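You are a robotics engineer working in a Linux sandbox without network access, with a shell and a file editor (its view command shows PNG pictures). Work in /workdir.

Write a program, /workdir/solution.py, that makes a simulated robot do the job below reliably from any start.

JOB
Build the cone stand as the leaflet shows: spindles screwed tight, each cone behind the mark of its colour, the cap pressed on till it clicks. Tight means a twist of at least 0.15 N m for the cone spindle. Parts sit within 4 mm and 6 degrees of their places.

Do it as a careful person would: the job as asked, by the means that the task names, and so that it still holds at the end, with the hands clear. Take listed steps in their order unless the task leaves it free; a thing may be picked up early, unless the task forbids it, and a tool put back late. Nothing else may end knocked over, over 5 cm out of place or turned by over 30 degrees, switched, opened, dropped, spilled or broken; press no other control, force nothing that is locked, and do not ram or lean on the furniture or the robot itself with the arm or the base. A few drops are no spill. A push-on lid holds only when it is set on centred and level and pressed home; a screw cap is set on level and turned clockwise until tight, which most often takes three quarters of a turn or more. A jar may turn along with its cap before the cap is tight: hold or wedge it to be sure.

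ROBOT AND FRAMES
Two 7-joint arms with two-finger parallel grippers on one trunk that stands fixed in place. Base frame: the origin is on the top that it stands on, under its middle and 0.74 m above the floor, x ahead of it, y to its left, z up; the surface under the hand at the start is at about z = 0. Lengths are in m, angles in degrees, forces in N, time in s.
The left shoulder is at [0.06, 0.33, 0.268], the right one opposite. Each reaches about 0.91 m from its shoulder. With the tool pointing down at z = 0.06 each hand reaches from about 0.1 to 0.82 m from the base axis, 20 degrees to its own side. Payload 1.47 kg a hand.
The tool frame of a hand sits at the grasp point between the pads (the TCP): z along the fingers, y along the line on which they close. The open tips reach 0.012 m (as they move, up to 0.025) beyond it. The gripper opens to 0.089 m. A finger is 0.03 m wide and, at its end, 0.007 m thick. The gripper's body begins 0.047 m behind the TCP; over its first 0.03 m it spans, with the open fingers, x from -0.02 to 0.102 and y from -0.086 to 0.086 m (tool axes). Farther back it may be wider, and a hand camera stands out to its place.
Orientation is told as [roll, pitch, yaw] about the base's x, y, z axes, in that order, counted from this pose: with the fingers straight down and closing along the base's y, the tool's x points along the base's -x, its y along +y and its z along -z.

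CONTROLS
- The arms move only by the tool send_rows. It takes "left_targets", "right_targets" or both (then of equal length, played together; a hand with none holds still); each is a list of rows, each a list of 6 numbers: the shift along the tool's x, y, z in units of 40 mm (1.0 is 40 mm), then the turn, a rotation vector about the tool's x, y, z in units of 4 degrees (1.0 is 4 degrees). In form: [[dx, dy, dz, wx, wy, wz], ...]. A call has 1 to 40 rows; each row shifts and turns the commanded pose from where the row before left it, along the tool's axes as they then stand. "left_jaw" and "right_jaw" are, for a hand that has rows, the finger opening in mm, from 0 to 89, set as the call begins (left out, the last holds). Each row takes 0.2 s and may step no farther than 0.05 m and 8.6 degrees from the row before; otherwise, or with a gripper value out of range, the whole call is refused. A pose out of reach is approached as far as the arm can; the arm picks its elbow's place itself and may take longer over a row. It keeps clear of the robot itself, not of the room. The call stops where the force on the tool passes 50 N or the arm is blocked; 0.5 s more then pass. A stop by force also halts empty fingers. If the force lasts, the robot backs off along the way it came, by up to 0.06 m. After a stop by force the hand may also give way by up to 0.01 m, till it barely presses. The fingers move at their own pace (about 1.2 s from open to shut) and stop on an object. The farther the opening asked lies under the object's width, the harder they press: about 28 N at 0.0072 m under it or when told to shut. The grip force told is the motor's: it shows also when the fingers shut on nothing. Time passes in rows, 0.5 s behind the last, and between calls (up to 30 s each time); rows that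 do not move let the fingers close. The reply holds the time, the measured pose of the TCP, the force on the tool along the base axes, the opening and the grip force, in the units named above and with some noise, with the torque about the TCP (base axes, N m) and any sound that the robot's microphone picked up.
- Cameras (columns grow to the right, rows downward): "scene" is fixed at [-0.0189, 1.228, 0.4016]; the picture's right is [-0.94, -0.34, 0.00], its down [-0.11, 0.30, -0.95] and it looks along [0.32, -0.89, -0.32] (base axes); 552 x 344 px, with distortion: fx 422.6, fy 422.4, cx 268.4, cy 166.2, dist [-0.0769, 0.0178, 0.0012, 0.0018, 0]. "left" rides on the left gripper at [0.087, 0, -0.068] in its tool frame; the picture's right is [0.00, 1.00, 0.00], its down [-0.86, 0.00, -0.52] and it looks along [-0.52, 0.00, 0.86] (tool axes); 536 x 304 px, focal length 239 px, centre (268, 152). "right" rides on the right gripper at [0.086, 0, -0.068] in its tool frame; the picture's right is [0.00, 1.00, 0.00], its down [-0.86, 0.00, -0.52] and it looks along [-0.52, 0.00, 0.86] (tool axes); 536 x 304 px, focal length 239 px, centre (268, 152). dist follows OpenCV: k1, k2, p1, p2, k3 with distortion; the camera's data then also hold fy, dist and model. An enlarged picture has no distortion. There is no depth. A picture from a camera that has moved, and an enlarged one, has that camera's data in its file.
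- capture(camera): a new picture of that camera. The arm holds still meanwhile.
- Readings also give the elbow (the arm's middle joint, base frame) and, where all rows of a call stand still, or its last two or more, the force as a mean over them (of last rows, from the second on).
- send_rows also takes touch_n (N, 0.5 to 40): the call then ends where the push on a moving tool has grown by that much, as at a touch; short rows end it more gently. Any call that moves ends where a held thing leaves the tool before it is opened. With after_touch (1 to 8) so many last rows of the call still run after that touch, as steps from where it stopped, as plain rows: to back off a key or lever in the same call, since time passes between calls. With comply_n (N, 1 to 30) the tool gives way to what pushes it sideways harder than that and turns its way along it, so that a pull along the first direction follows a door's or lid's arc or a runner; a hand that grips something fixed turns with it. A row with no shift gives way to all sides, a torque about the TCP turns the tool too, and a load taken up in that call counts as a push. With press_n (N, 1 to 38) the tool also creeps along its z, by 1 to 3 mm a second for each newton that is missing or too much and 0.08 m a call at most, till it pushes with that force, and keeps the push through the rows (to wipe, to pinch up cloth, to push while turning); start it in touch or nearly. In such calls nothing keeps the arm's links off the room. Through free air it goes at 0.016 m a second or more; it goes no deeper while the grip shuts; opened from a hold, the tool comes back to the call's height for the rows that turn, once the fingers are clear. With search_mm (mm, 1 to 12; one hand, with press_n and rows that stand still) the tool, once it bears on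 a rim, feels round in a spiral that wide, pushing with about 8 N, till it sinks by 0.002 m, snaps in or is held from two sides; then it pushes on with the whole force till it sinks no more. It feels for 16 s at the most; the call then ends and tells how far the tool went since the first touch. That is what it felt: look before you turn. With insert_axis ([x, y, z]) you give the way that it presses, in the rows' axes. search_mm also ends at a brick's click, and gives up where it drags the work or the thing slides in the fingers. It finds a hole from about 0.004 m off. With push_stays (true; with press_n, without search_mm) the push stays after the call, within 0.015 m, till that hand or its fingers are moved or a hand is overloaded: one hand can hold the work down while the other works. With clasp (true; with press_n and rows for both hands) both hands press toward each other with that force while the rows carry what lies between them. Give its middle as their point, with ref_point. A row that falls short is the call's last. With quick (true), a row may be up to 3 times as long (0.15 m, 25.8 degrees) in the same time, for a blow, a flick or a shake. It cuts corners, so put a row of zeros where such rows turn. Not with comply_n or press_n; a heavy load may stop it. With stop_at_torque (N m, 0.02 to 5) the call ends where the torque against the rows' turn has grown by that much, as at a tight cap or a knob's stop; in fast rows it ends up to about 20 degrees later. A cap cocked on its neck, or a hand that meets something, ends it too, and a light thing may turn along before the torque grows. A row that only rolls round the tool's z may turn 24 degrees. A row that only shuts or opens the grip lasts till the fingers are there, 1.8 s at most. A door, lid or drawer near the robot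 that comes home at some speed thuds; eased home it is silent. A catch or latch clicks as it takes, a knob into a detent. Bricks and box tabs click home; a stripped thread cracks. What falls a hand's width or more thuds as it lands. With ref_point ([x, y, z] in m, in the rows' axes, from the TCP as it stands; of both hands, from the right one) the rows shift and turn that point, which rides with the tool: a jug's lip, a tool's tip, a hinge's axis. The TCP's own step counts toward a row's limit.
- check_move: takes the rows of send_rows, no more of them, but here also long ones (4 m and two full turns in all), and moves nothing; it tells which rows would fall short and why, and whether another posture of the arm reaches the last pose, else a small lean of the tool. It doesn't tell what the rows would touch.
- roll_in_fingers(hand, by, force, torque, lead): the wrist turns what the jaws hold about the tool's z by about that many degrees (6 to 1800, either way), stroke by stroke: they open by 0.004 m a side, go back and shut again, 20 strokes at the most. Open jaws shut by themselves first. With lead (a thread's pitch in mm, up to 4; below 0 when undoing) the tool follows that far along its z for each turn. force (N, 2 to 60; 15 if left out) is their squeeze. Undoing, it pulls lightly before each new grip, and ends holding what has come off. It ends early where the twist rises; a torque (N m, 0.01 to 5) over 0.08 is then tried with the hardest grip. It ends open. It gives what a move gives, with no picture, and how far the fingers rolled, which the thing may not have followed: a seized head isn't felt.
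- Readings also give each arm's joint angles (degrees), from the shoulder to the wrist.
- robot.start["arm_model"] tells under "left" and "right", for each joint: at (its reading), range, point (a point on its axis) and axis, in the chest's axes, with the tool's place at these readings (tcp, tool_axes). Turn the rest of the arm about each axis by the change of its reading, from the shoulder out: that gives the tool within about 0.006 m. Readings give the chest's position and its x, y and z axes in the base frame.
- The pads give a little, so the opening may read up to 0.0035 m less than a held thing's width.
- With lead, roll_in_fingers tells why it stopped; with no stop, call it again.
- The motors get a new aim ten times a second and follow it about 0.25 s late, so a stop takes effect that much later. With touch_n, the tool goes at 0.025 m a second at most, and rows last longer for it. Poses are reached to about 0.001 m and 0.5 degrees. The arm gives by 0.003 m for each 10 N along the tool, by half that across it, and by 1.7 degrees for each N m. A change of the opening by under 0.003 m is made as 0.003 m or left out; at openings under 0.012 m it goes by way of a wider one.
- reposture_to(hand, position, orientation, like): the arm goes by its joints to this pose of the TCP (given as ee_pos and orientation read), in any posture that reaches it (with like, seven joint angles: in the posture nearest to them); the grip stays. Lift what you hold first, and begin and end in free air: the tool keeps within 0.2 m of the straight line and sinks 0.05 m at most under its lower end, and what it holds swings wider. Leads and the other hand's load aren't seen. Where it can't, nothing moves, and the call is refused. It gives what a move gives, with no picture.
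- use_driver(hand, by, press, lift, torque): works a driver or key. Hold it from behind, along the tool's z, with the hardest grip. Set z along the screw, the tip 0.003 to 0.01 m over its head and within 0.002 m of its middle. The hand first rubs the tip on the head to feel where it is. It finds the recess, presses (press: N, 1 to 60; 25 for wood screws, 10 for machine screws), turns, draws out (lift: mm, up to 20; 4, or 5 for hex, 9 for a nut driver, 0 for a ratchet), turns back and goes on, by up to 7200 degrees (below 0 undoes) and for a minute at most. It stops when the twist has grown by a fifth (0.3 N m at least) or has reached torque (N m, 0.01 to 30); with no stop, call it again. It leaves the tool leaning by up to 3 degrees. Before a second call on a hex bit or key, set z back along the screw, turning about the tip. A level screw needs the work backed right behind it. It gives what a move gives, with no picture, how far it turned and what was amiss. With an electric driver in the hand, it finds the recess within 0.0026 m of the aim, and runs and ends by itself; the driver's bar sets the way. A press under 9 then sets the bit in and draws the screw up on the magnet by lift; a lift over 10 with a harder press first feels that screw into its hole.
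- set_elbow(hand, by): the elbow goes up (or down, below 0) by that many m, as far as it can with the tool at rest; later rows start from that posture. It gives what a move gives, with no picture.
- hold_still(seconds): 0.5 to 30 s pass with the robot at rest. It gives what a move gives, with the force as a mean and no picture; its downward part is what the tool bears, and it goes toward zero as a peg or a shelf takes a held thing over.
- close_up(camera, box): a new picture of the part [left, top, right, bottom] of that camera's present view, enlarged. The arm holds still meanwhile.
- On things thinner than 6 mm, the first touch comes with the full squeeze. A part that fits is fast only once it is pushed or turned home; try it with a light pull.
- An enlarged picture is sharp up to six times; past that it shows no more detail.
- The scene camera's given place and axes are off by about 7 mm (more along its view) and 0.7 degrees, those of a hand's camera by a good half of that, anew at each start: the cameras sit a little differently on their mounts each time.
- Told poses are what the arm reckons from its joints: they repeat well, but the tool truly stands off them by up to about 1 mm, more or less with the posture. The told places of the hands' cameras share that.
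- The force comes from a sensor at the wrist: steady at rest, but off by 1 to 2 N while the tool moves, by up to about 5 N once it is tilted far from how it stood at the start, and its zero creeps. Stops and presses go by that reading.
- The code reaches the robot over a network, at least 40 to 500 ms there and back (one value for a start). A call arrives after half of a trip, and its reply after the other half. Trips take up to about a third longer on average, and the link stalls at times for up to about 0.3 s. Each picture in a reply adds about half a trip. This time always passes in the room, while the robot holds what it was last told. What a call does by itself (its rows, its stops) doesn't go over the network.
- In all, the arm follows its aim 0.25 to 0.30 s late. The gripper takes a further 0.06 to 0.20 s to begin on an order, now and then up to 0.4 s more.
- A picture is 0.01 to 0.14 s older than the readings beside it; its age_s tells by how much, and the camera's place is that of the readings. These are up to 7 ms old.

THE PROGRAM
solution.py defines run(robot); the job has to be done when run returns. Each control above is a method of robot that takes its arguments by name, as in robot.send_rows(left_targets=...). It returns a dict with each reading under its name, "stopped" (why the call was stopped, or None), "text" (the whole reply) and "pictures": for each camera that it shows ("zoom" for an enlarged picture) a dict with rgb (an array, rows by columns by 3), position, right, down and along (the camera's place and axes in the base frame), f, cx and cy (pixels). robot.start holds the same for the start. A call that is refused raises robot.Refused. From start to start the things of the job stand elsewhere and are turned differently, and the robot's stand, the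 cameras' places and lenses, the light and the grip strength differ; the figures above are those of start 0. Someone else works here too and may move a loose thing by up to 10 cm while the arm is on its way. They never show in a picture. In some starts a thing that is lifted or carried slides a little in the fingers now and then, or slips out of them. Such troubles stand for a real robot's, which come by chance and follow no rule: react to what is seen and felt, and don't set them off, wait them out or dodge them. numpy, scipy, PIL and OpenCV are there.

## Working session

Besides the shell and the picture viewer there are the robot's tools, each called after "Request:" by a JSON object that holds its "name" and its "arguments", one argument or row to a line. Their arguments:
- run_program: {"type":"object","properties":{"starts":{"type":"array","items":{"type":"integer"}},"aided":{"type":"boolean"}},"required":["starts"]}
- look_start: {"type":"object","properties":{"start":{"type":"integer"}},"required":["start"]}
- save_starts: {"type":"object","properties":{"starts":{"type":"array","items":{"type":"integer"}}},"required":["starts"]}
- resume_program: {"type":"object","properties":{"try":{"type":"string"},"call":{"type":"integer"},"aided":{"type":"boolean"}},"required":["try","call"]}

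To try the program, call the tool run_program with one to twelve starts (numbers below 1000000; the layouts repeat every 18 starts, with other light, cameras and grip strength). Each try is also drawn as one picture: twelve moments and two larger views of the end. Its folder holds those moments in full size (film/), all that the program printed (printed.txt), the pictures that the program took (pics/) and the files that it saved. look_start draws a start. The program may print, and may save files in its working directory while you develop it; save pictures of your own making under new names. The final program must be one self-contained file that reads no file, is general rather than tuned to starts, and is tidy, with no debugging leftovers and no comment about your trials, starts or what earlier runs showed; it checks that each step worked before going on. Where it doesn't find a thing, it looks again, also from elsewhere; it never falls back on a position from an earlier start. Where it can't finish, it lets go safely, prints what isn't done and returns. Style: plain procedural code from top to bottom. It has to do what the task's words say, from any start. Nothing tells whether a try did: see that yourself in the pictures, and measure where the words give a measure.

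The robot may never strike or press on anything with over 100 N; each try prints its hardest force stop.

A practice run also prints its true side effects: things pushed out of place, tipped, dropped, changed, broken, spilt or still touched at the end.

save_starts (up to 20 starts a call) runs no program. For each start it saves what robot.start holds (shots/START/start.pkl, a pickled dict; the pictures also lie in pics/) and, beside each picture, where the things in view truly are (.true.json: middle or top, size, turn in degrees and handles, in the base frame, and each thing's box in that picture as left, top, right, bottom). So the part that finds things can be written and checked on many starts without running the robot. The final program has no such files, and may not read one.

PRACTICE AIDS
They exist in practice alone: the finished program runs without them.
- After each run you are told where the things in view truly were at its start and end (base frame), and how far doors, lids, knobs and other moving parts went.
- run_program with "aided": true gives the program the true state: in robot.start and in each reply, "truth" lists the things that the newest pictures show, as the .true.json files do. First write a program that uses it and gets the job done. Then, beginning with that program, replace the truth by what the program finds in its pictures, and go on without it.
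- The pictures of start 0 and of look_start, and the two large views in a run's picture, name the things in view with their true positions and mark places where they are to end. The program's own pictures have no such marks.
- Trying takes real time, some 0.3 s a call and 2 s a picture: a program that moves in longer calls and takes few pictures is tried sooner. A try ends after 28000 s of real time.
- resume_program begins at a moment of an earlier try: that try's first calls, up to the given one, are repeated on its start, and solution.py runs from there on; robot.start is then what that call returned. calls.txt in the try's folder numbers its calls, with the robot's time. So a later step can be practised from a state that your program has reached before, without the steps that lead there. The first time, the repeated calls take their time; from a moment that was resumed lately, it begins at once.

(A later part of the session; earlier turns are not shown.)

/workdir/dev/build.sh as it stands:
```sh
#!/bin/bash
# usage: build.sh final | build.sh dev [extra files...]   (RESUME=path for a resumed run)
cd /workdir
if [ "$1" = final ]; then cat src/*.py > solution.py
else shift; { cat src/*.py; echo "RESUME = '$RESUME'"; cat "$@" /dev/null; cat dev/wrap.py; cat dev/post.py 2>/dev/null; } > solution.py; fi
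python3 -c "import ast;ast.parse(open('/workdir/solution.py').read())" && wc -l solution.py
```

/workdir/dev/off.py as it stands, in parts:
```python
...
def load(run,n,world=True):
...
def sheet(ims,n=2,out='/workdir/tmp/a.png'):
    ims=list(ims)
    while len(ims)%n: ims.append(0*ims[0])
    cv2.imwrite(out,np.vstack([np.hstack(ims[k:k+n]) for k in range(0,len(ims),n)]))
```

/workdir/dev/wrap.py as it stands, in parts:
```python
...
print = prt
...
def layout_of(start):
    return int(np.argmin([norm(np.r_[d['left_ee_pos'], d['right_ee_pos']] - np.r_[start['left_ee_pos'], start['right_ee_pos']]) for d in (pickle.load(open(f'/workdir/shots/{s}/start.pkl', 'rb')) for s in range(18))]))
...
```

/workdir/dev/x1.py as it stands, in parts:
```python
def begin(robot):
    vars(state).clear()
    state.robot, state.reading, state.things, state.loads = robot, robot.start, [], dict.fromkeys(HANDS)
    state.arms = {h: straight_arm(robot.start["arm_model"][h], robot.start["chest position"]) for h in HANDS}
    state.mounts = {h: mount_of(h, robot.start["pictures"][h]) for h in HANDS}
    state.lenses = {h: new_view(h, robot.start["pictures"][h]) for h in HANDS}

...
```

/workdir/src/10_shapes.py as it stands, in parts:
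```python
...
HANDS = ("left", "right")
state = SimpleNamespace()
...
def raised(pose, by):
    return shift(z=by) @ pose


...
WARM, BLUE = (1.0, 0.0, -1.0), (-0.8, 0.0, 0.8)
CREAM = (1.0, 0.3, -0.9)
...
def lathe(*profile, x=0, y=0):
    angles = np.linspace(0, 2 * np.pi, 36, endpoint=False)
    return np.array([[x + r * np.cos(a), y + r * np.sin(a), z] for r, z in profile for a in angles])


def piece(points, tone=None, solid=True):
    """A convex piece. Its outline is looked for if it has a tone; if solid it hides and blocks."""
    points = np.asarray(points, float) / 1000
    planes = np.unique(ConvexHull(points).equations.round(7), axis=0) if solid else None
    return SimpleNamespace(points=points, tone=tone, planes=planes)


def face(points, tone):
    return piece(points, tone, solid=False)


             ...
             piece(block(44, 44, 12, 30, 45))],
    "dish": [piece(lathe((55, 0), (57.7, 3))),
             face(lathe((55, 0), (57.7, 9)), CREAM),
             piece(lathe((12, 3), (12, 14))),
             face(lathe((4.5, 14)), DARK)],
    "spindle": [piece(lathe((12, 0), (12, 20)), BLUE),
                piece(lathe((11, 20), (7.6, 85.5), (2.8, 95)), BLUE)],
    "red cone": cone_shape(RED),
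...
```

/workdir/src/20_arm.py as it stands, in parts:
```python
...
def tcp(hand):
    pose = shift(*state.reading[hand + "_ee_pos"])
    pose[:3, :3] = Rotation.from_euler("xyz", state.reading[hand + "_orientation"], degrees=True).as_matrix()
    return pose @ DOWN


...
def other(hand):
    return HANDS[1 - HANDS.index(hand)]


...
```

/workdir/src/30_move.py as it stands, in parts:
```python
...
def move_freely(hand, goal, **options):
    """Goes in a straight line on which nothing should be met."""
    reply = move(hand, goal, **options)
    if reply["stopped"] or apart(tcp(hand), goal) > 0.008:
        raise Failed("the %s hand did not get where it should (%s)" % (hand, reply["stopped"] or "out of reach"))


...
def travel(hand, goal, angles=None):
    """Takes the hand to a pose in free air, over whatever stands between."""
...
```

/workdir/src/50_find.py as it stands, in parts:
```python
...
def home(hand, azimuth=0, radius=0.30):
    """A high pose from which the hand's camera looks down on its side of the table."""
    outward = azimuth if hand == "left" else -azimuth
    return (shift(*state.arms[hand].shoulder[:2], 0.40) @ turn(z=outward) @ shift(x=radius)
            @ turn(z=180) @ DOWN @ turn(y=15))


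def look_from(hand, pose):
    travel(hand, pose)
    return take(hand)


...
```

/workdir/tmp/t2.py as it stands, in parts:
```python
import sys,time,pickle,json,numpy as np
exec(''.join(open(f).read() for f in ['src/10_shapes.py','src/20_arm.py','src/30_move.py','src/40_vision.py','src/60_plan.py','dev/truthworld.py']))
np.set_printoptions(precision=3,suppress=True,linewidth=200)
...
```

View /workdir/tmp/a.png

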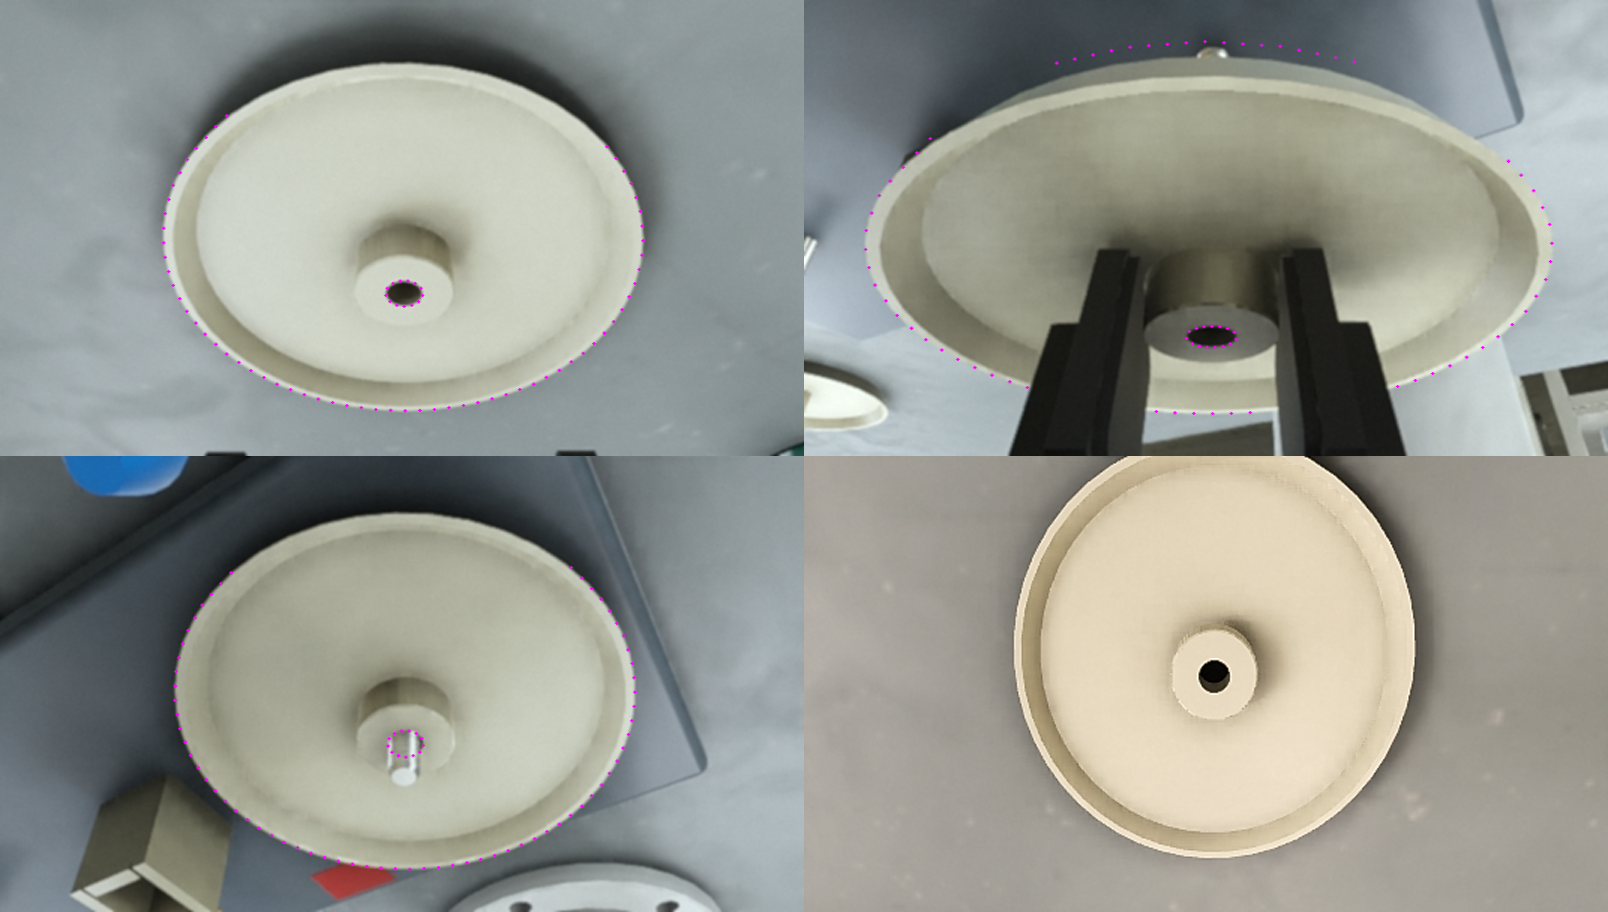

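```bash
cd /workdir; python3 - <<'E'
s=open('src/10_shapes.py').read()
s=s.replace('''    "dish": [piece(lathe((55, 0), (57.7, 3))),
             face(lathe((55, 0), (57.7, 9)), CREAM),''','''    "dish": [piece(lathe((52, 0), (54, 3))),
             face(lathe((52, 0), (57.7, 9)), CREAM),''')
s=s.replace('''    "spindle": [piece(lathe((12, 0), (12, 20)), BLUE),
                piece(lathe((11, 20), (7.6, 85.5), (2.8, 95)), BLUE)],''','''    "spindle": [piece(lathe((12, 0), (12, 20), (7.6, 85.5), (2.8, 95)), BLUE)],''')
open('src/10_shapes.py','w').write(s)
E
cat > dev/x2.py <<'E'
def run(robot):
    begin(robot)
    for h in HANDS: move_freely(h,raised(tcp(h),0.40-tcp(h)[2,3]))
    s=layout_of(robot.start);h='right' if s in (8,10) else 'left'
    travel(other(h),home(other(h),50))
    for az in (0,50,-50): look_from(h,home(h,az))
    if s in(8,10):
        travel(h,home(h,50))
        for az in (0,-50): look_from('left',home('left',az))
E
dev/build.sh dev dev/truthworld.py dev/x1.py dev/x2.py
```

```text
1098 solution.py
```

Request:
{"name": "run_program", "arguments": {
  "starts": [19,21,23,25,26,27,28,29,31,32,34,35],
  "aided": true
}}

```text
start 19: the program ran to its end; ended at 19 s after 13 calls; force stops 0; side effects: none; picture: runs/012_start19/film.png
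truly, at the start (base frame, m): cone dish middle [0.12, 0.804, 0.007], turned -10.0 degrees; thread cone middle [0.363, 0.428, 0.084], turned 1.0 degrees; cone dish middle [0.325, 0.795, 0.007], turned 176.0 degrees; thread cone middle [0.388, 0.586, 0.084], turned 14.0 degrees; lower pole middle [0.385, 0.325, 0.087], turned -90.0 degrees; upper pole middle [0.385, 0.235, 0.094], turned -90.0 degrees; thread guide bar middle [0.376, 0.093, 0.008], turned 3.0 degrees; cone spindle middle [0.27, 0.245, 0.048], turned 20.0 degrees; cone spindle middle [0.33, 0.259, 0.01], turned -102.0 degrees; leaflet middle [0.591, 0.408, 0.133], turned -93.0 degrees; cone stand base middle [0.225, 0.45, 0.026], turned -90.0 degrees; base foam middle [0.29, -0.095, 0.012], turned 0.0 degrees; latex layer middle [0.29, -0.183, 0.012], turned 0.0 degrees; pocket spring middle [0.355, -0.274, 0.05], turned 70.0 degrees
truly, at the end (base frame, m): cone dish middle [0.12, 0.804, 0.007], turned -10.0 degrees; thread cone middle [0.363, 0.428, 0.084], turned 1.0 degrees; cone dish middle [0.325, 0.795, 0.007], turned 176.0 degrees; thread cone middle [0.388, 0.586, 0.084], turned 14.0 degrees; lower pole middle [0.385, 0.325, 0.087], turned -90.0 degrees; upper pole middle [0.385, 0.235, 0.094], turned -90.0 degrees; thread guide bar middle [0.376, 0.093, 0.008], turned 3.0 degrees; cone spindle middle [0.27, 0.245, 0.048], turned 20.0 degrees; cone spindle middle [0.33, 0.259, 0.01], turned -102.0 degrees; pole cap middle [0.109, 0.26, 0.009], turned 4.0 degrees; pocket spring middle [0.355, -0.526, 0.05], turned -150.0 degrees; pocket spring middle [0.355, -0.442, 0.05], turned 140.0 degrees; pocket spring middle [0.355, -0.358, 0.05], turned 0.0 degrees; base foam middle [0.29, -0.095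, 0.012], turned 0.0 degrees
........................................................................................................................................................................................................................................................................................................................................................................................................................................................................................................................................................................................................................

start 21: the program ran to its end; ended at 20 s after 13 calls; force stops 0; side effects: none; picture: runs/012_start21/film.png
truly, at the start (base frame, m): cone dish middle [0.015, 0.574, 0.007], turned -55.0 degrees; thread cone middle [0.369, 0.407, 0.084], turned -77.0 degrees; cone dish middle [0.283, 0.777, 0.007], turned 18.0 degrees; thread cone middle [0.381, 0.547, 0.084], turned 26.0 degrees; lower pole middle [0.385, 0.325, 0.087], turned -90.0 degrees; upper pole middle [0.385, 0.235, 0.094], turned -90.0 degrees; cone spindle middle [0.199, 0.198, 0.048], turned 3.0 degrees; cone spindle middle [0.314, 0.221, 0.01], turned -95.0 degrees; pole cap middle [0.235, 0.247, 0.009], turned 19.0 degrees; leaflet middle [0.599, 0.476, 0.133], turned -81.0 degrees; cone stand base middle [0.225, 0.45, 0.026], turned -90.0 degrees; base foam middle [0.29, -0.095, 0.012], turned 0.0 degrees; latex layer middle [0.29, -0.183, 0.012], turned 0.0 degrees; pocket spring middle [0.355, -0.274, 0.05], turned 70.0 degrees
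truly, at the end (base frame, m): cone dish middle [0.015, 0.574, 0.007], turned -55.0 degrees; thread cone middle [0.369, 0.407, 0.084], turned -77.0 degrees; cone dish middle [0.283, 0.777, 0.007], turned 18.0 degrees; thread cone middle [0.381, 0.547, 0.084], turned 26.0 degrees; lower pole middle [0.385, 0.325, 0.087], turned -90.0 degrees; upper pole middle [0.385, 0.235, 0.094], turned -90.0 degrees; thread guide bar middle [0.244, 0.079, 0.008], turned 134.0 degrees; cone spindle middle [0.199, 0.198, 0.048], turned 3.0 degrees; cone spindle middle [0.314, 0.221, 0.01], turned -95.0 degrees; pole cap middle [0.235, 0.247, 0.009], turned 19.0 degrees; pocket spring middle [0.355, -0.526, 0.05], turned -150.0 degrees; pocket spring middle [0.355, -0.442, 0.05], turned 140.0 degrees; pocket spring middle [0.355, -0.358, 0.05], turned 0.0 degrees; base foam middle [0.29, -0.095, 0.012], turned 0.0 degrees
........................................................................................................................................................................................................................................................................................................................................................................................................................................................................................................................................................................................................................

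start 23: the program ran to its end; ended at 20 s after 13 calls; force stops 0; side effects: none; picture: runs/012_start23/film.png
truly, at the start (base frame, m): cone dish middle [0.22, 0.649, 0.007], turned 81.0 degrees; thread cone middle [0.359, 0.376, 0.084], turned 3.0 degrees; cone dish middle [0.384, 0.732, 0.007], turned -24.0 degrees; thread cone middle [0.377, 0.525, 0.084], turned 21.0 degrees; lower pole middle [0.385, 0.275, 0.087], turned -90.0 degrees; upper pole middle [0.385, 0.185, 0.094], turned -90.0 degrees; thread guide bar middle [0.239, 0.03, 0.008], turned -126.0 degrees; cone spindle middle [0.267, 0.187, 0.048], turned 29.0 degrees; cone spindle middle [0.337, 0.203, 0.01], turned -80.0 degrees; cone stand base middle [0.225, 0.4, 0.026], turned -90.0 degrees; leaflet middle [0.599, 0.371, 0.133], turned -99.0 degrees; base foam middle [0.29, -0.145, 0.012], turned 0.0 degrees
truly, at the end (base frame, m): cone dish middle [0.22, 0.649, 0.007], turned 81.0 degrees; thread cone middle [0.359, 0.376, 0.084], turned 3.0 degrees; cone dish middle [0.384, 0.732, 0.007], turned -24.0 degrees; thread cone middle [0.377, 0.525, 0.084], turned 21.0 degrees; lower pole middle [0.385, 0.275, 0.087], turned -90.0 degrees; upper pole middle [0.385, 0.185, 0.094], turned -90.0 degrees; thread guide bar middle [0.239, 0.03, 0.008], turned -126.0 degrees; cone spindle middle [0.267, 0.187, 0.048], turned 29.0 degrees; cone spindle middle [0.337, 0.203, 0.01], turned -80.0 degrees; pole cap middle [0.069, 0.237, 0.009], turned 9.0 degrees; pocket spring middle [0.355, -0.576, 0.05], turned -150.0 degrees; pocket spring middle [0.355, -0.492, 0.05], turned 140.0 degrees; pocket spring middle [0.355, -0.408, 0.05], turned 0.0 degrees; pocket spring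 middle [0.355, -0.324, 0.05], turned 70.0 degrees
........................................................................................................................................................................................................................................................................................................................................................................................................................................................................................................................................................................................................................

start 25: the program ran to its end; ended at 19 s after 13 calls; force stops 0; side effects: none; picture: runs/012_start25/film.png
truly, at the start (base frame, m): cone dish middle [0.167, 0.726, 0.007], turned -118.0 degrees; thread cone middle [0.387, 0.422, 0.084], turned 3.0 degrees; cone dish middle [0.351, 0.765, 0.007], turned 136.0 degrees; thread cone middle [0.378, 0.567, 0.084], turned 22.0 degrees; lower pole middle [0.385, 0.325, 0.087], turned -90.0 degrees; upper pole middle [0.385, 0.235, 0.094], turned -90.0 degrees; thread guide bar middle [0.288, 0.095, 0.008], turned 35.0 degrees; cone spindle middle [0.242, 0.254, 0.01], turned -150.0 degrees; cone spindle middle [0.303, 0.247, 0.048], turned 7.0 degrees; leaflet middle [0.583, 0.397, 0.133], turned -91.0 degrees; base foam middle [0.29, -0.095, 0.012], turned 0.0 degrees; cone stand base middle [0.225, 0.45, 0.026], turned -90.0 degrees; latex layer middle [0.29, -0.183, 0.012], turned 0.0 degrees; pocket spring middle [0.355, -0.274, 0.05], turned 70.0 degrees
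truly, at the end (base frame, m): cone dish middle [0.167, 0.726, 0.007], turned -118.0 degrees; thread cone middle [0.387, 0.422, 0.084], turned 3.0 degrees; cone dish middle [0.351, 0.765, 0.007], turned 136.0 degrees; thread cone middle [0.378, 0.567, 0.084], turned 22.0 degrees; lower pole middle [0.385, 0.325, 0.087], turned -90.0 degrees; upper pole middle [0.385, 0.235, 0.094], turned -90.0 degrees; thread guide bar middle [0.288, 0.095, 0.008], turned 35.0 degrees; cone spindle middle [0.242, 0.254, 0.01], turned -150.0 degrees; cone spindle middle [0.303, 0.247, 0.048], turned 7.0 degrees; pole cap middle [0.117, 0.251, 0.009], turned -8.0 degrees; pocket spring middle [0.355, -0.526, 0.05], turned -150.0 degrees; pocket spring middle [0.355, -0.442, 0.05], turned 140.0 degrees; pocket spring middle [0.355, -0.358, 0.05], turned 0.0 degrees; base foam middle [0.29, -0.095, 0.012], turned 0.0 degrees
........................................................................................................................................................................................................................................................................................................................................................................................................................................................................................................................................................................................................................

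start 26: the program ran to its end; ended at 28 s after 21 calls; force stops 0; side effects: none; picture: runs/012_start26/film.png
truly, at the start (base frame, m): cone dish middle [0.155, 0.216, 0.007], turned -88.0 degrees; thread cone middle [0.407, -0.18, 0.084], turned -14.0 degrees; cone dish middle [0.399, 0.136, 0.007], turned -99.0 degrees; thread cone middle [0.407, -0.04, 0.084], turned -163.0 degrees; lower pole middle [0.385, -0.275, 0.087], turned -90.0 degrees; upper pole middle [0.385, -0.365, 0.094], turned -90.0 degrees; thread guide bar middle [0.186, -0.532, 0.008], turned 34.0 degrees; cone spindle middle [0.254, -0.362, 0.01], turned 149.0 degrees; cone spindle middle [0.205, -0.414, 0.048], turned 22.0 degrees; pole cap middle [0.109, -0.258, 0.009], turned 29.0 degrees; leaflet middle [0.603, -0.12, 0.133], turned -95.0 degrees; cone stand base middle [0.225, -0.15, 0.026], turned -90.0 degrees; base foam middle [0.29, -0.695, 0.012], turned 0.0 degrees; latex layer middle [0.29, -0.783, 0.012], turned 0.0 degrees; pocket spring middle [0.355, -0.874, 0.05], turned 70.0 degrees; pocket spring middle [0.355, -0.958, 0.05], turned 0.0 degrees
truly, at the end (base frame, m): cone dish middle [0.155, 0.216, 0.007], turned -88.0 degrees; thread cone middle [0.407, -0.18, 0.084], turned -14.0 degrees; cone dish middle [0.399, 0.136, 0.007], turned -99.0 degrees; thread cone middle [0.407, -0.04, 0.084], turned -163.0 degrees; lower pole middle [0.385, -0.275, 0.087], turned -90.0 degrees; upper pole middle [0.385, -0.365, 0.094], turned -90.0 degrees; thread guide bar middle [0.186, -0.532, 0.008], turned 34.0 degrees; cone spindle middle [0.254, -0.362, 0.01], turned 149.0 degrees; cone spindle middle [0.205, -0.414, 0.048], turned 22.0 degrees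; pole cap middle [0.109, -0.258, 0.009], turned 29.0 degrees; base foam middle [0.29, -0.695, 0.012], turned 0.0 degrees; latex layer middle [0.29, -0.783, 0.012], turned 0.0 degrees
........................................................................................................................................................................................................................................................................................................................................................................................................................................................................................................................................................................................................................

start 27: the program ran to its end; ended at 18 s after 13 calls; force stops 0; side effects: none; picture: runs/012_start27/film.png
truly, at the start (base frame, m): cone dish middle [0.208, 0.749, 0.007], turned -112.0 degrees; thread cone middle [0.359, 0.389, 0.084], turned 3.0 degrees; cone dish middle [0.409, 0.737, 0.007], turned -56.0 degrees; thread cone middle [0.418, 0.532, 0.084], turned -178.0 degrees; lower pole middle [0.385, 0.275, 0.087], turned -90.0 degrees; upper pole middle [0.385, 0.185, 0.094], turned -90.0 degrees; thread guide bar middle [0.14, 0.026, 0.008], turned 51.0 degrees; cone spindle middle [0.135, 0.183, 0.048], turned 31.0 degrees; cone spindle middle [0.277, 0.175, 0.01], turned 169.0 degrees; pole cap middle [0.198, 0.157, 0.009], turned 4.0 degrees; leaflet middle [0.604, 0.403, 0.133], turned -93.0 degrees; cone stand base middle [0.225, 0.4, 0.026], turned -90.0 degrees; base foam middle [0.29, -0.145, 0.012], turned 0.0 degrees; latex layer middle [0.29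, -0.233, 0.012], turned 0.0 degrees
truly, at the end (base frame, m): cone dish middle [0.208, 0.749, 0.007], turned -112.0 degrees; thread cone middle [0.359, 0.389, 0.084], turned 3.0 degrees; cone dish middle [0.409, 0.737, 0.007], turned -56.0 degrees; thread cone middle [0.418, 0.532, 0.084], turned -178.0 degrees; lower pole middle [0.385, 0.275, 0.087], turned -90.0 degrees; upper pole middle [0.385, 0.185, 0.094], turned -90.0 degrees; thread guide bar middle [0.14, 0.026, 0.008], turned 51.0 degrees; cone spindle middle [0.135, 0.183, 0.048], turned 31.0 degrees; cone spindle middle [0.277, 0.175, 0.01], turned 169.0 degrees; pole cap middle [0.198, 0.157, 0.009], turned 4.0 degrees; pocket spring middle [0.355, -0.576, 0.05], turned -150.0 degrees; pocket spring middle [0.355, -0.492, 0.05], turned 140.0 degrees; pocket spring middle [0.355, -0.408, 0.05], turned 0.0 degrees; pocket spring middle [0.355, -0.324, 0.05], turned 70.0 degrees
........................................................................................................................................................................................................................................................................................................................................................................................................................................................................................................................................................................................................................

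start 28: the program ran to its end; ended at 5 s after 3 calls; force stops 1, the hardest at 50 N; side effects: none; picture: runs/012_start28/film.png
truly, at the start (base frame, m): cone dish middle [0.09, 0.084, 0.007], turned -130.0 degrees; thread cone middle [0.393, -0.065, 0.084], turned 41.0 degrees; cone dish middle [0.219, 0.199, 0.007], turned 170.0 degrees; thread cone middle [0.301, 0.03, 0.084], turned 65.0 degrees; lower pole middle [0.467, -0.134, 0.087], turned -45.0 degrees; upper pole middle [0.53, -0.198, 0.094], turned -45.0 degrees; thread guide bar middle [0.596, -0.335, 0.008], turned 55.0 degrees; cone spindle middle [0.423, -0.273, 0.01], turned -102.0 degrees; cone spindle middle [0.495, -0.251, 0.01], turned -41.0 degrees; pole cap middle [0.288, -0.386, 0.009], turned 27.0 degrees; leaflet middle [0.549, 0.066, 0.133], turned -48.0 degrees; cone stand base middle [0.265, -0.159, 0.026], turned -45.0 degrees
truly, at the end (base frame, m): cone dish middle [0.09, 0.084, 0.007], turned -130.0 degrees; thread cone middle [0.393, -0.065, 0.084], turned 41.0 degrees; cone dish middle [0.219, 0.199, 0.007], turned 170.0 degrees; thread cone middle [0.301, 0.03, 0.084], turned 65.0 degrees; lower pole middle [0.467, -0.134, 0.087], turned -45.0 degrees; upper pole middle [0.53, -0.198, 0.094], turned -45.0 degrees; thread guide bar middle [0.596, -0.335, 0.008], turned 55.0 degrees; cone spindle middle [0.423, -0.273, 0.01], turned -102.0 degrees; cone spindle middle [0.495, -0.251, 0.01], turned -41.0 degrees; pole cap middle [0.288, -0.386, 0.009], turned 27.0 degrees; cone stand base middle [0.265, -0.159, 0.026], turned -45.0 degrees; leaflet middle [0.549, 0.066, 0.133], turned -48.0 degrees
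Traceback (most recent call last):
  File "solution.py", line 1094, in run
    else: _run(robot)
          ~~~~^^^^^^^
  File "solution.py", line 1022, in run
    travel(other(h),home(other(h),50))
    ~~~~~~^^^^^^^^^^^^^^^^^^^^^^^^^^^^
  File "solution.py", line 493, in travel
    raise Failed("the %s arm was stopped on its way (%s)" % (hand, reply["stopped"]))
<run_path>.Failed: the left arm was stopped on its way (stopped (left hand): the force on the tool passed its limit at 50 N (the readings are from after the stop); the commanded pose is now the measured one)
........................................................................................................................................................................................................................................................................................................................................................................................................................................................................................................................................................................................................................

start 29: the program ran to its end; ended at 18 s after 13 calls; force stops 0; side effects: none; picture: runs/012_start29/film.png
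truly, at the start (base frame, m): cone dish middle [0.09, 0.726, 0.007], turned 168.0 degrees; thread cone middle [0.365, 0.38, 0.084], turned 83.0 degrees; cone dish middle [0.388, 0.767, 0.007], turned 84.0 degrees; thread cone middle [0.389, 0.56, 0.084], turned 46.0 degrees; lower pole middle [0.385, 0.275, 0.087], turned -90.0 degrees; upper pole middle [0.385, 0.185, 0.094], turned -90.0 degrees; thread guide bar middle [0.442, 0.149, 0.008], turned 84.0 degrees; cone spindle middle [0.235, 0.21, 0.048], turned 33.0 degrees; cone spindle middle [0.201, 0.116, 0.01], turned -161.0 degrees; pole cap middle [0.147, 0.213, 0.009], turned -22.0 degrees; cone stand base middle [0.225, 0.4, 0.026], turned -90.0 degrees; leaflet middle [0.586, 0.389, 0.133], turned -91.0 degrees; base foam middle [0.29, -0.145, 0.012], turned 0.0 degrees
truly, at the end (base frame, m): cone dish middle [0.09, 0.726, 0.007], turned 168.0 degrees; thread cone middle [0.365, 0.38, 0.084], turned 83.0 degrees; cone dish middle [0.388, 0.767, 0.007], turned 84.0 degrees; thread cone middle [0.389, 0.56, 0.084], turned 46.0 degrees; lower pole middle [0.385, 0.275, 0.087], turned -90.0 degrees; upper pole middle [0.385, 0.185, 0.094], turned -90.0 degrees; thread guide bar middle [0.442, 0.149, 0.008], turned 84.0 degrees; cone spindle middle [0.235, 0.21, 0.048], turned 33.0 degrees; cone spindle middle [0.201, 0.116, 0.01], turned -161.0 degrees; pole cap middle [0.147, 0.213, 0.009], turned -22.0 degrees; pocket spring middle [0.355, -0.576, 0.05], turned -150.0 degrees; pocket spring middle [0.355, -0.492, 0.05], turned 140.0 degrees; pocket spring middle [0.355, -0.408, 0.05], turned 0.0 degrees; pocket spring middle [0.355, -0.324, 0.05], turned 70.0 degrees
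........................................................................................................................................................................................................................................................................................................................................................................................................................................................................................................................................................................................................................

start 31: the program ran to its end; ended at 21 s after 13 calls; force stops 0; side effects: none; picture: runs/012_start31/film.png
truly, at the start (base frame, m): cone dish middle [0.061, 0.763, 0.007], turned -124.0 degrees; thread cone middle [0.416, 0.425, 0.084], turned -9.0 degrees; cone dish middle [0.3, 0.8, 0.007], turned -43.0 degrees; thread cone middle [0.4, 0.567, 0.084], turned 30.0 degrees; lower pole middle [0.385, 0.325, 0.087], turned -90.0 degrees; upper pole middle [0.385, 0.235, 0.094], turned -90.0 degrees; thread guide bar middle [0.159, 0.088, 0.008], turned -88.0 degrees; cone spindle middle [0.247, 0.21, 0.01], turned 83.0 degrees; cone spindle middle [0.343, 0.25, 0.01], turned -88.0 degrees; pole cap middle [0.292, 0.234, 0.009], turned 2.0 degrees; leaflet middle [0.613, 0.417, 0.133], turned -95.0 degrees; base foam middle [0.29, -0.095, 0.012], turned 0.0 degrees; cone stand base middle [0.225, 0.45, 0.026], turned -90.0 degrees; latex layer middle [0.29, -0.183, 0.012], turned 0.0 degrees; pocket spring middle [0.355, -0.274, 0.05], turned 70.0 degrees
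truly, at the end (base frame, m): cone dish middle [0.061, 0.763, 0.007], turned -124.0 degrees; thread cone middle [0.416, 0.425, 0.084], turned -9.0 degrees; cone dish middle [0.3, 0.8, 0.007], turned -43.0 degrees; thread cone middle [0.4, 0.567, 0.084], turned 30.0 degrees; lower pole middle [0.385, 0.325, 0.087], turned -90.0 degrees; upper pole middle [0.385, 0.235, 0.094], turned -90.0 degrees; thread guide bar middle [0.159, 0.088, 0.008], turned -88.0 degrees; cone spindle middle [0.247, 0.21, 0.01], turned 83.0 degrees; cone spindle middle [0.343, 0.25, 0.01], turned -88.0 degrees; pole cap middle [0.292, 0.234, 0.009], turned 2.0 degrees; pocket spring middle [0.355, -0.526, 0.05], turned -150.0 degrees; pocket spring middle [0.355, -0.442, 0.05], turned 140.0 degrees; pocket spring middle [0.355, -0.358, 0.05], turned 0.0 degrees; base foam middle [0.29, -0.095, 0.012], turned 0.0 degrees
........................................................................................................................................................................................................................................................................................................................................................................................................................................................................................................................................................................................................................

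start 32: the program ran to its end; ended at 19 s after 13 calls; force stops 0; side effects: none; picture: runs/012_start32/film.png
truly, at the start (base frame, m): cone dish middle [0.207, 0.676, 0.007], turned -51.0 degrees; thread cone middle [0.412, 0.376, 0.084], turned 92.0 degrees; cone dish middle [0.415, 0.738, 0.007], turned -67.0 degrees; thread cone middle [0.414, 0.506, 0.084], turned 60.0 degrees; lower pole middle [0.385, 0.275, 0.087], turned -90.0 degrees; upper pole middle [0.385, 0.185, 0.094], turned -90.0 degrees; thread guide bar middle [0.22, 0.09, 0.008], turned 11.0 degrees; cone spindle middle [0.228, 0.207, 0.048], turned 29.0 degrees; cone spindle middle [0.297, 0.171, 0.048], turned -12.0 degrees; leaflet middle [0.618, 0.387, 0.133], turned -92.0 degrees; cone stand base middle [0.225, 0.4, 0.026], turned -90.0 degrees; base foam middle [0.29, -0.145, 0.012], turned 0.0 degrees; latex layer middle [0.29, -0.233, 0.012], turned 0.0 degrees
truly, at the end (base frame, m): cone dish middle [0.207, 0.676, 0.007], turned -51.0 degrees; thread cone middle [0.412, 0.376, 0.084], turned 92.0 degrees; cone dish middle [0.415, 0.738, 0.007], turned -67.0 degrees; thread cone middle [0.414, 0.506, 0.084], turned 60.0 degrees; lower pole middle [0.385, 0.275, 0.087], turned -90.0 degrees; upper pole middle [0.385, 0.185, 0.094], turned -90.0 degrees; thread guide bar middle [0.22, 0.09, 0.008], turned 11.0 degrees; cone spindle middle [0.228, 0.207, 0.048], turned 29.0 degrees; cone spindle middle [0.297, 0.171, 0.048], turned -12.0 degrees; pole cap middle [0.08, 0.227, 0.009], turned 36.0 degrees; pocket spring middle [0.355, -0.576, 0.05], turned -150.0 degrees; pocket spring middle [0.355, -0.492, 0.05], turned 140.0 degrees; pocket spring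 middle [0.355, -0.408, 0.05], turned 0.0 degrees; pocket spring middle [0.355, -0.324, 0.05], turned 70.0 degrees
........................................................................................................................................................................................................................................................................................................................................................................................................................................................................................................................................................................................................................

start 34: the program ran to its end; ended at 21 s after 13 calls; force stops 0; side effects: none; picture: runs/012_start34/film.png
truly, at the start (base frame, m): cone dish middle [0.163, 0.726, 0.007], turned 134.0 degrees; thread cone middle [0.383, 0.429, 0.084], turned -3.0 degrees; cone dish middle [0.388, 0.741, 0.007], turned 95.0 degrees; thread cone middle [0.382, 0.568, 0.084], turned 39.0 degrees; lower pole middle [0.385, 0.325, 0.087], turned -90.0 degrees; upper pole middle [0.385, 0.235, 0.094], turned -90.0 degrees; thread guide bar middle [0.399, 0.143, 0.008], turned 146.0 degrees; cone spindle middle [0.248, 0.258, 0.01], turned -23.0 degrees; cone spindle middle [0.321, 0.259, 0.01], turned 54.0 degrees; pole cap middle [0.176, 0.216, 0.009], turned 3.0 degrees; leaflet middle [0.586, 0.442, 0.133], turned -95.0 degrees; cone stand base middle [0.225, 0.45, 0.026], turned -90.0 degrees; base foam middle [0.29, -0.095, 0.012], turned 0.0 degrees; latex layer middle [0.29, -0.183, 0.012], turned 0.0 degrees; pocket spring middle [0.355, -0.274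, 0.05], turned 70.0 degrees
truly, at the end (base frame, m): cone dish middle [0.163, 0.726, 0.007], turned 134.0 degrees; thread cone middle [0.383, 0.429, 0.084], turned -3.0 degrees; cone dish middle [0.388, 0.741, 0.007], turned 95.0 degrees; thread cone middle [0.382, 0.568, 0.084], turned 39.0 degrees; lower pole middle [0.385, 0.325, 0.087], turned -90.0 degrees; upper pole middle [0.385, 0.235, 0.094], turned -90.0 degrees; thread guide bar middle [0.399, 0.143, 0.008], turned 146.0 degrees; cone spindle middle [0.248, 0.258, 0.01], turned -23.0 degrees; cone spindle middle [0.321, 0.259, 0.01], turned 54.0 degrees; pole cap middle [0.176, 0.216, 0.009], turned 3.0 degrees; pocket spring middle [0.355, -0.526, 0.05], turned -150.0 degrees; pocket spring middle [0.355, -0.442, 0.05], turned 140.0 degrees; pocket spring middle [0.355, -0.358, 0.05], turned 0.0 degrees; base foam middle [0.29, -0.095, 0.012], turned 0.0 degrees
........................................................................................................................................................................................................................................................................................................................................................................................................................................................................................................................................................................................................................

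start 35: the program ran to its end; ended at 21 s after 13 calls; force stops 0; side effects: none; picture: runs/012_start35/film.png
truly, at the start (base frame, m): thread cone middle [0.364, 0.37, 0.084], turned 2.0 degrees; cone dish middle [0.38, 0.666, 0.007], turned 154.0 degrees; thread cone middle [0.403, 0.509, 0.084], turned 34.0 degrees; lower pole middle [0.385, 0.275, 0.087], turned -90.0 degrees; upper pole middle [0.385, 0.185, 0.094], turned -90.0 degrees; thread guide bar middle [0.042, 0.159, 0.008], turned -9.0 degrees; cone spindle middle [0.226, 0.203, 0.048], turned -10.0 degrees; cone spindle middle [0.309, 0.178, 0.01], turned -129.0 degrees; pole cap middle [0.082, 0.23, 0.009], turned -29.0 degrees; leaflet middle [0.61, 0.36, 0.133], turned -89.0 degrees; cone stand base middle [0.225, 0.4, 0.026], turned -90.0 degrees; base foam middle [0.29, -0.145, 0.012], turned 0.0 degrees; latex layer middle [0.29, -0.233, 0.012], turned 0.0 degrees
truly, at the end (base frame, m): thread cone middle [0.364, 0.37, 0.084], turned 2.0 degrees; cone dish middle [0.38, 0.666, 0.007], turned 154.0 degrees; thread cone middle [0.403, 0.509, 0.084], turned 34.0 degrees; lower pole middle [0.385, 0.275, 0.087], turned -90.0 degrees; upper pole middle [0.385, 0.185, 0.094], turned -90.0 degrees; thread guide bar middle [0.042, 0.159, 0.008], turned -9.0 degrees; cone spindle middle [0.226, 0.203, 0.048], turned -10.0 degrees; cone spindle middle [0.309, 0.178, 0.01], turned -129.0 degrees; pole cap middle [0.082, 0.23, 0.009], turned -29.0 degrees; pocket spring middle [0.355, -0.576, 0.05], turned -150.0 degrees; pocket spring middle [0.355, -0.492, 0.05], turned 140.0 degrees; pocket spring middle [0.355, -0.408, 0.05], turned 0.0 degrees; pocket spring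 middle [0.355, -0.324, 0.05], turned 70.0 degrees
........................................................................................................................................................................................................................................................................................................................................................................................................................................................................................................................................................................................................................
```

```bash
cd /workdir; tail -qn1 runs/0{12..23}_*/log.txt; ls runs; cat > tmp/d2.py <<'E'
exec(open('dev/off.py').read())
ims=[]
for r in eval(sys.argv[1]):
    for n in eval(sys.argv[2]): 
        im=load(r,n).rgb.astype(np.uint8)[:,:,::-1].copy();cv2.putText(im,f'{r}/{n}',(3,14),0,.5,(255,0,255),1);ims.append(im)
sheet(ims,3)
E
python3 tmp/d2.py "[12,15,16,18,19,23]" "(2,3,4)"
```

```text
END real 33 calls 13 views 5
END real 28 calls 13 views 5
END real 27 calls 13 views 5
END real 29 calls 13 views 5
END real 43 calls 21 views 7
END real 26 calls 13 views 5
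END real 6 calls 3 views 2
END real 33 calls 13 views 5
END real 38 calls 13 views 5
END real 29 calls 13 views 5
END real 34 calls 13 views 5
END real 30 calls 13 views 5
002_start10
003_start10
004_start0
005_start0
006_start1
007_start1
008_start1
009_start0
010_start0
011_start0
012_start19
012_start21
012_start23
012_start25
012_start26
012_start27
012_start28
012_start29
012_start31
012_start32
012_start34
012_start35tail: cannot open 'runs/013_*/log.txt' for reading: No such file or directory
tail: cannot open 'runs/014_*/log.txt' for reading: No such file or directory
tail: cannot open 'runs/015_*/log.txt' for reading: No such file or directory
tail: cannot open 'runs/016_*/log.txt' for reading: No such file or directory
tail: cannot open 'runs/017_*/log.txt' for reading: No such file or directory
tail: cannot open 'runs/018_*/log.txt' for reading: No such file or directory
tail: cannot open 'runs/019_*/log.txt' for reading: No such file or directory
tail: cannot open 'runs/020_*/log.txt' for reading: No such file or directory
tail: cannot open 'runs/021_*/log.txt' for reading: No such file or directory
tail: cannot open 'runs/022_*/log.txt' for reading: No such file or directory
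tail: cannot open 'runs/023_*/log.txt' for reading: No such file or directory
Traceback (most recent call last):
  File "/workdir/tmp/d2.py", line 5, in <module>
    im=load(r,n).rgb.astype(np.uint8)[:,:,::-1].copy();cv2.putText(im,f'{r}/{n}',(3,14),0,.5,(255,0,255),1);ims.append(im)
       ~~~~^^^^^
  File "<string>", line 8, in load
IndexError: list index out of range
```

```bash
cd /workdir; sed -i "s/; sys.stdout.write('.' \* 600 + '\\\\n')//" dev/wrap.py; tail -2 dev/wrap.py; head -5 runs/012_start28/log.txt | cut -c1-420; ls runs/012_start28/film; python3 -c "
import pickle;d=pickle.load(open('shots/10/start.pkl','rb'));print(d['left_joint angles'],d['right_joint angles'])
for s in range(18):
    d=pickle.load(open(f'shots/{s}/start.pkl','rb'));print(s,[round(x) for x in d['left_joint angles']],[round(x) for x in d['right_joint angles']])"
```

```text
    finally:
        say('END real', round(time.time() - DEV.t0), 'calls', DEV.calls, 'views', len(DEV.views))
#1 t1 send_r l {targets: 2} p[462.7  17.1 398.9] F[0.2, 0.1, -0.3] M[-0.01, 0.04, 0.02] g88.8   
#2 t2 send_r r {targets: 3} p[ 368.6 -279.2  401. ] F[0.0, 0.0, 0.0] M[0.02, -0.01, 0.0] g88.8   
#3 t5 repost l {like: [-50, -45, 0, 130, 0, 80, 0]} p[476.4 291.  427. ] F[-0.6, -2.0, -0.6] M[0.14, 0.0, -0.18] g88.8 q[ -4 -14  10 101  -2  87 -82] STOP stopped (left hand): the force on the tool passed its limit at 50 N (the readings are from after the stop); the commanded pose is now the measured one stops so far: 1, the hardest at 50 N | stopped (left hand): the force on the tool passed its limit at 50 N (the re
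Traceback (most recent call last):
  File "solution.py", line 1094, in run
00_0s.png
01_0s.png
02_0s.png
03_0s.png
04_0s.png
05_0s.png
06_5s.png
07_5s.png
08_5s.png
09_5s.png
10_5s.png
11_5s.png
[42.8, -8.7, -1.8, 109.6, -0.2, 79.1, -138.9] [76.4, -50.6, -58.4, 124.2, -41.2, 88.8, -148.4]
0 [-65, -20, 39, 123, 13, 73, 148] [42, 18, 5, 87, -2, 75, -133]
1 [-72, -15, 0, 117, 0, 78, 108] [31, 18, 11, 87, -4, 75, -137]
2 [-69, -15, -2, 117, -1, 78, 109] [37, 14, 6, 94, -2, 72, -136]
3 [-34, -15, 6, 120, 2, 74, 152] [35, 12, 8, 86, -2, 83, -137]
4 [-54, -31, 16, 123, 8, 87, 139] [31, 12, 12, 96, -2, 72, -136]
5 [-48, -20, 12, 116, 4, 84, 143] [47, 8, 4, 90, -1, 82, -129]
6 [-56, -25, 17, 122, 7, 81, 139] [43, 2, 4, 94, 0, 84, -133]
7 [-70, -14, -1, 126, 0, 68, 109] [43, 2, 5, 98, 0, 80, -132]
8 [45, 5, 4, 94, 0, 81, -130] [-86, -15, -2, 125, -1, 70, 92]
9 [-59, -22, 28, 124, 10, 76, 145] [40, 17, 6, 88, -2, 74, -134]
10 [43, -9, -2, 110, 0, 79, -139] [76, -51, -58, 124, -41, 89, -148]
11 [-51, -23, 16, 122, 6, 81, 143] [31, 11, 11, 84, -2, 86, -138]
12 [-66, -23, 32, 119, 12, 81, 142] [30, 18, 13, 82, -4, 80, -137]
13 [-50, -26, 15, 120, 7, 86, 143] [47, 8, 5, 87, -1, 85, -128]
14 [-50, -28, 13, 122, 6, 86, 142] [45, 8, 7, 95, -1, 77, -128]
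15 [-37, -30, 10, 124, 5, 86, 151] [45, 7, 6, 88, -1, 85, -129]
16 [-63, -24, 25, 117, 10, 85, 139] [41, 16, 4, 89, -1, 75, -134]
17 [-35, -22, 6, 117, 2, 84, 150] [36, 14, 7, 94, -2, 72, -136]
```

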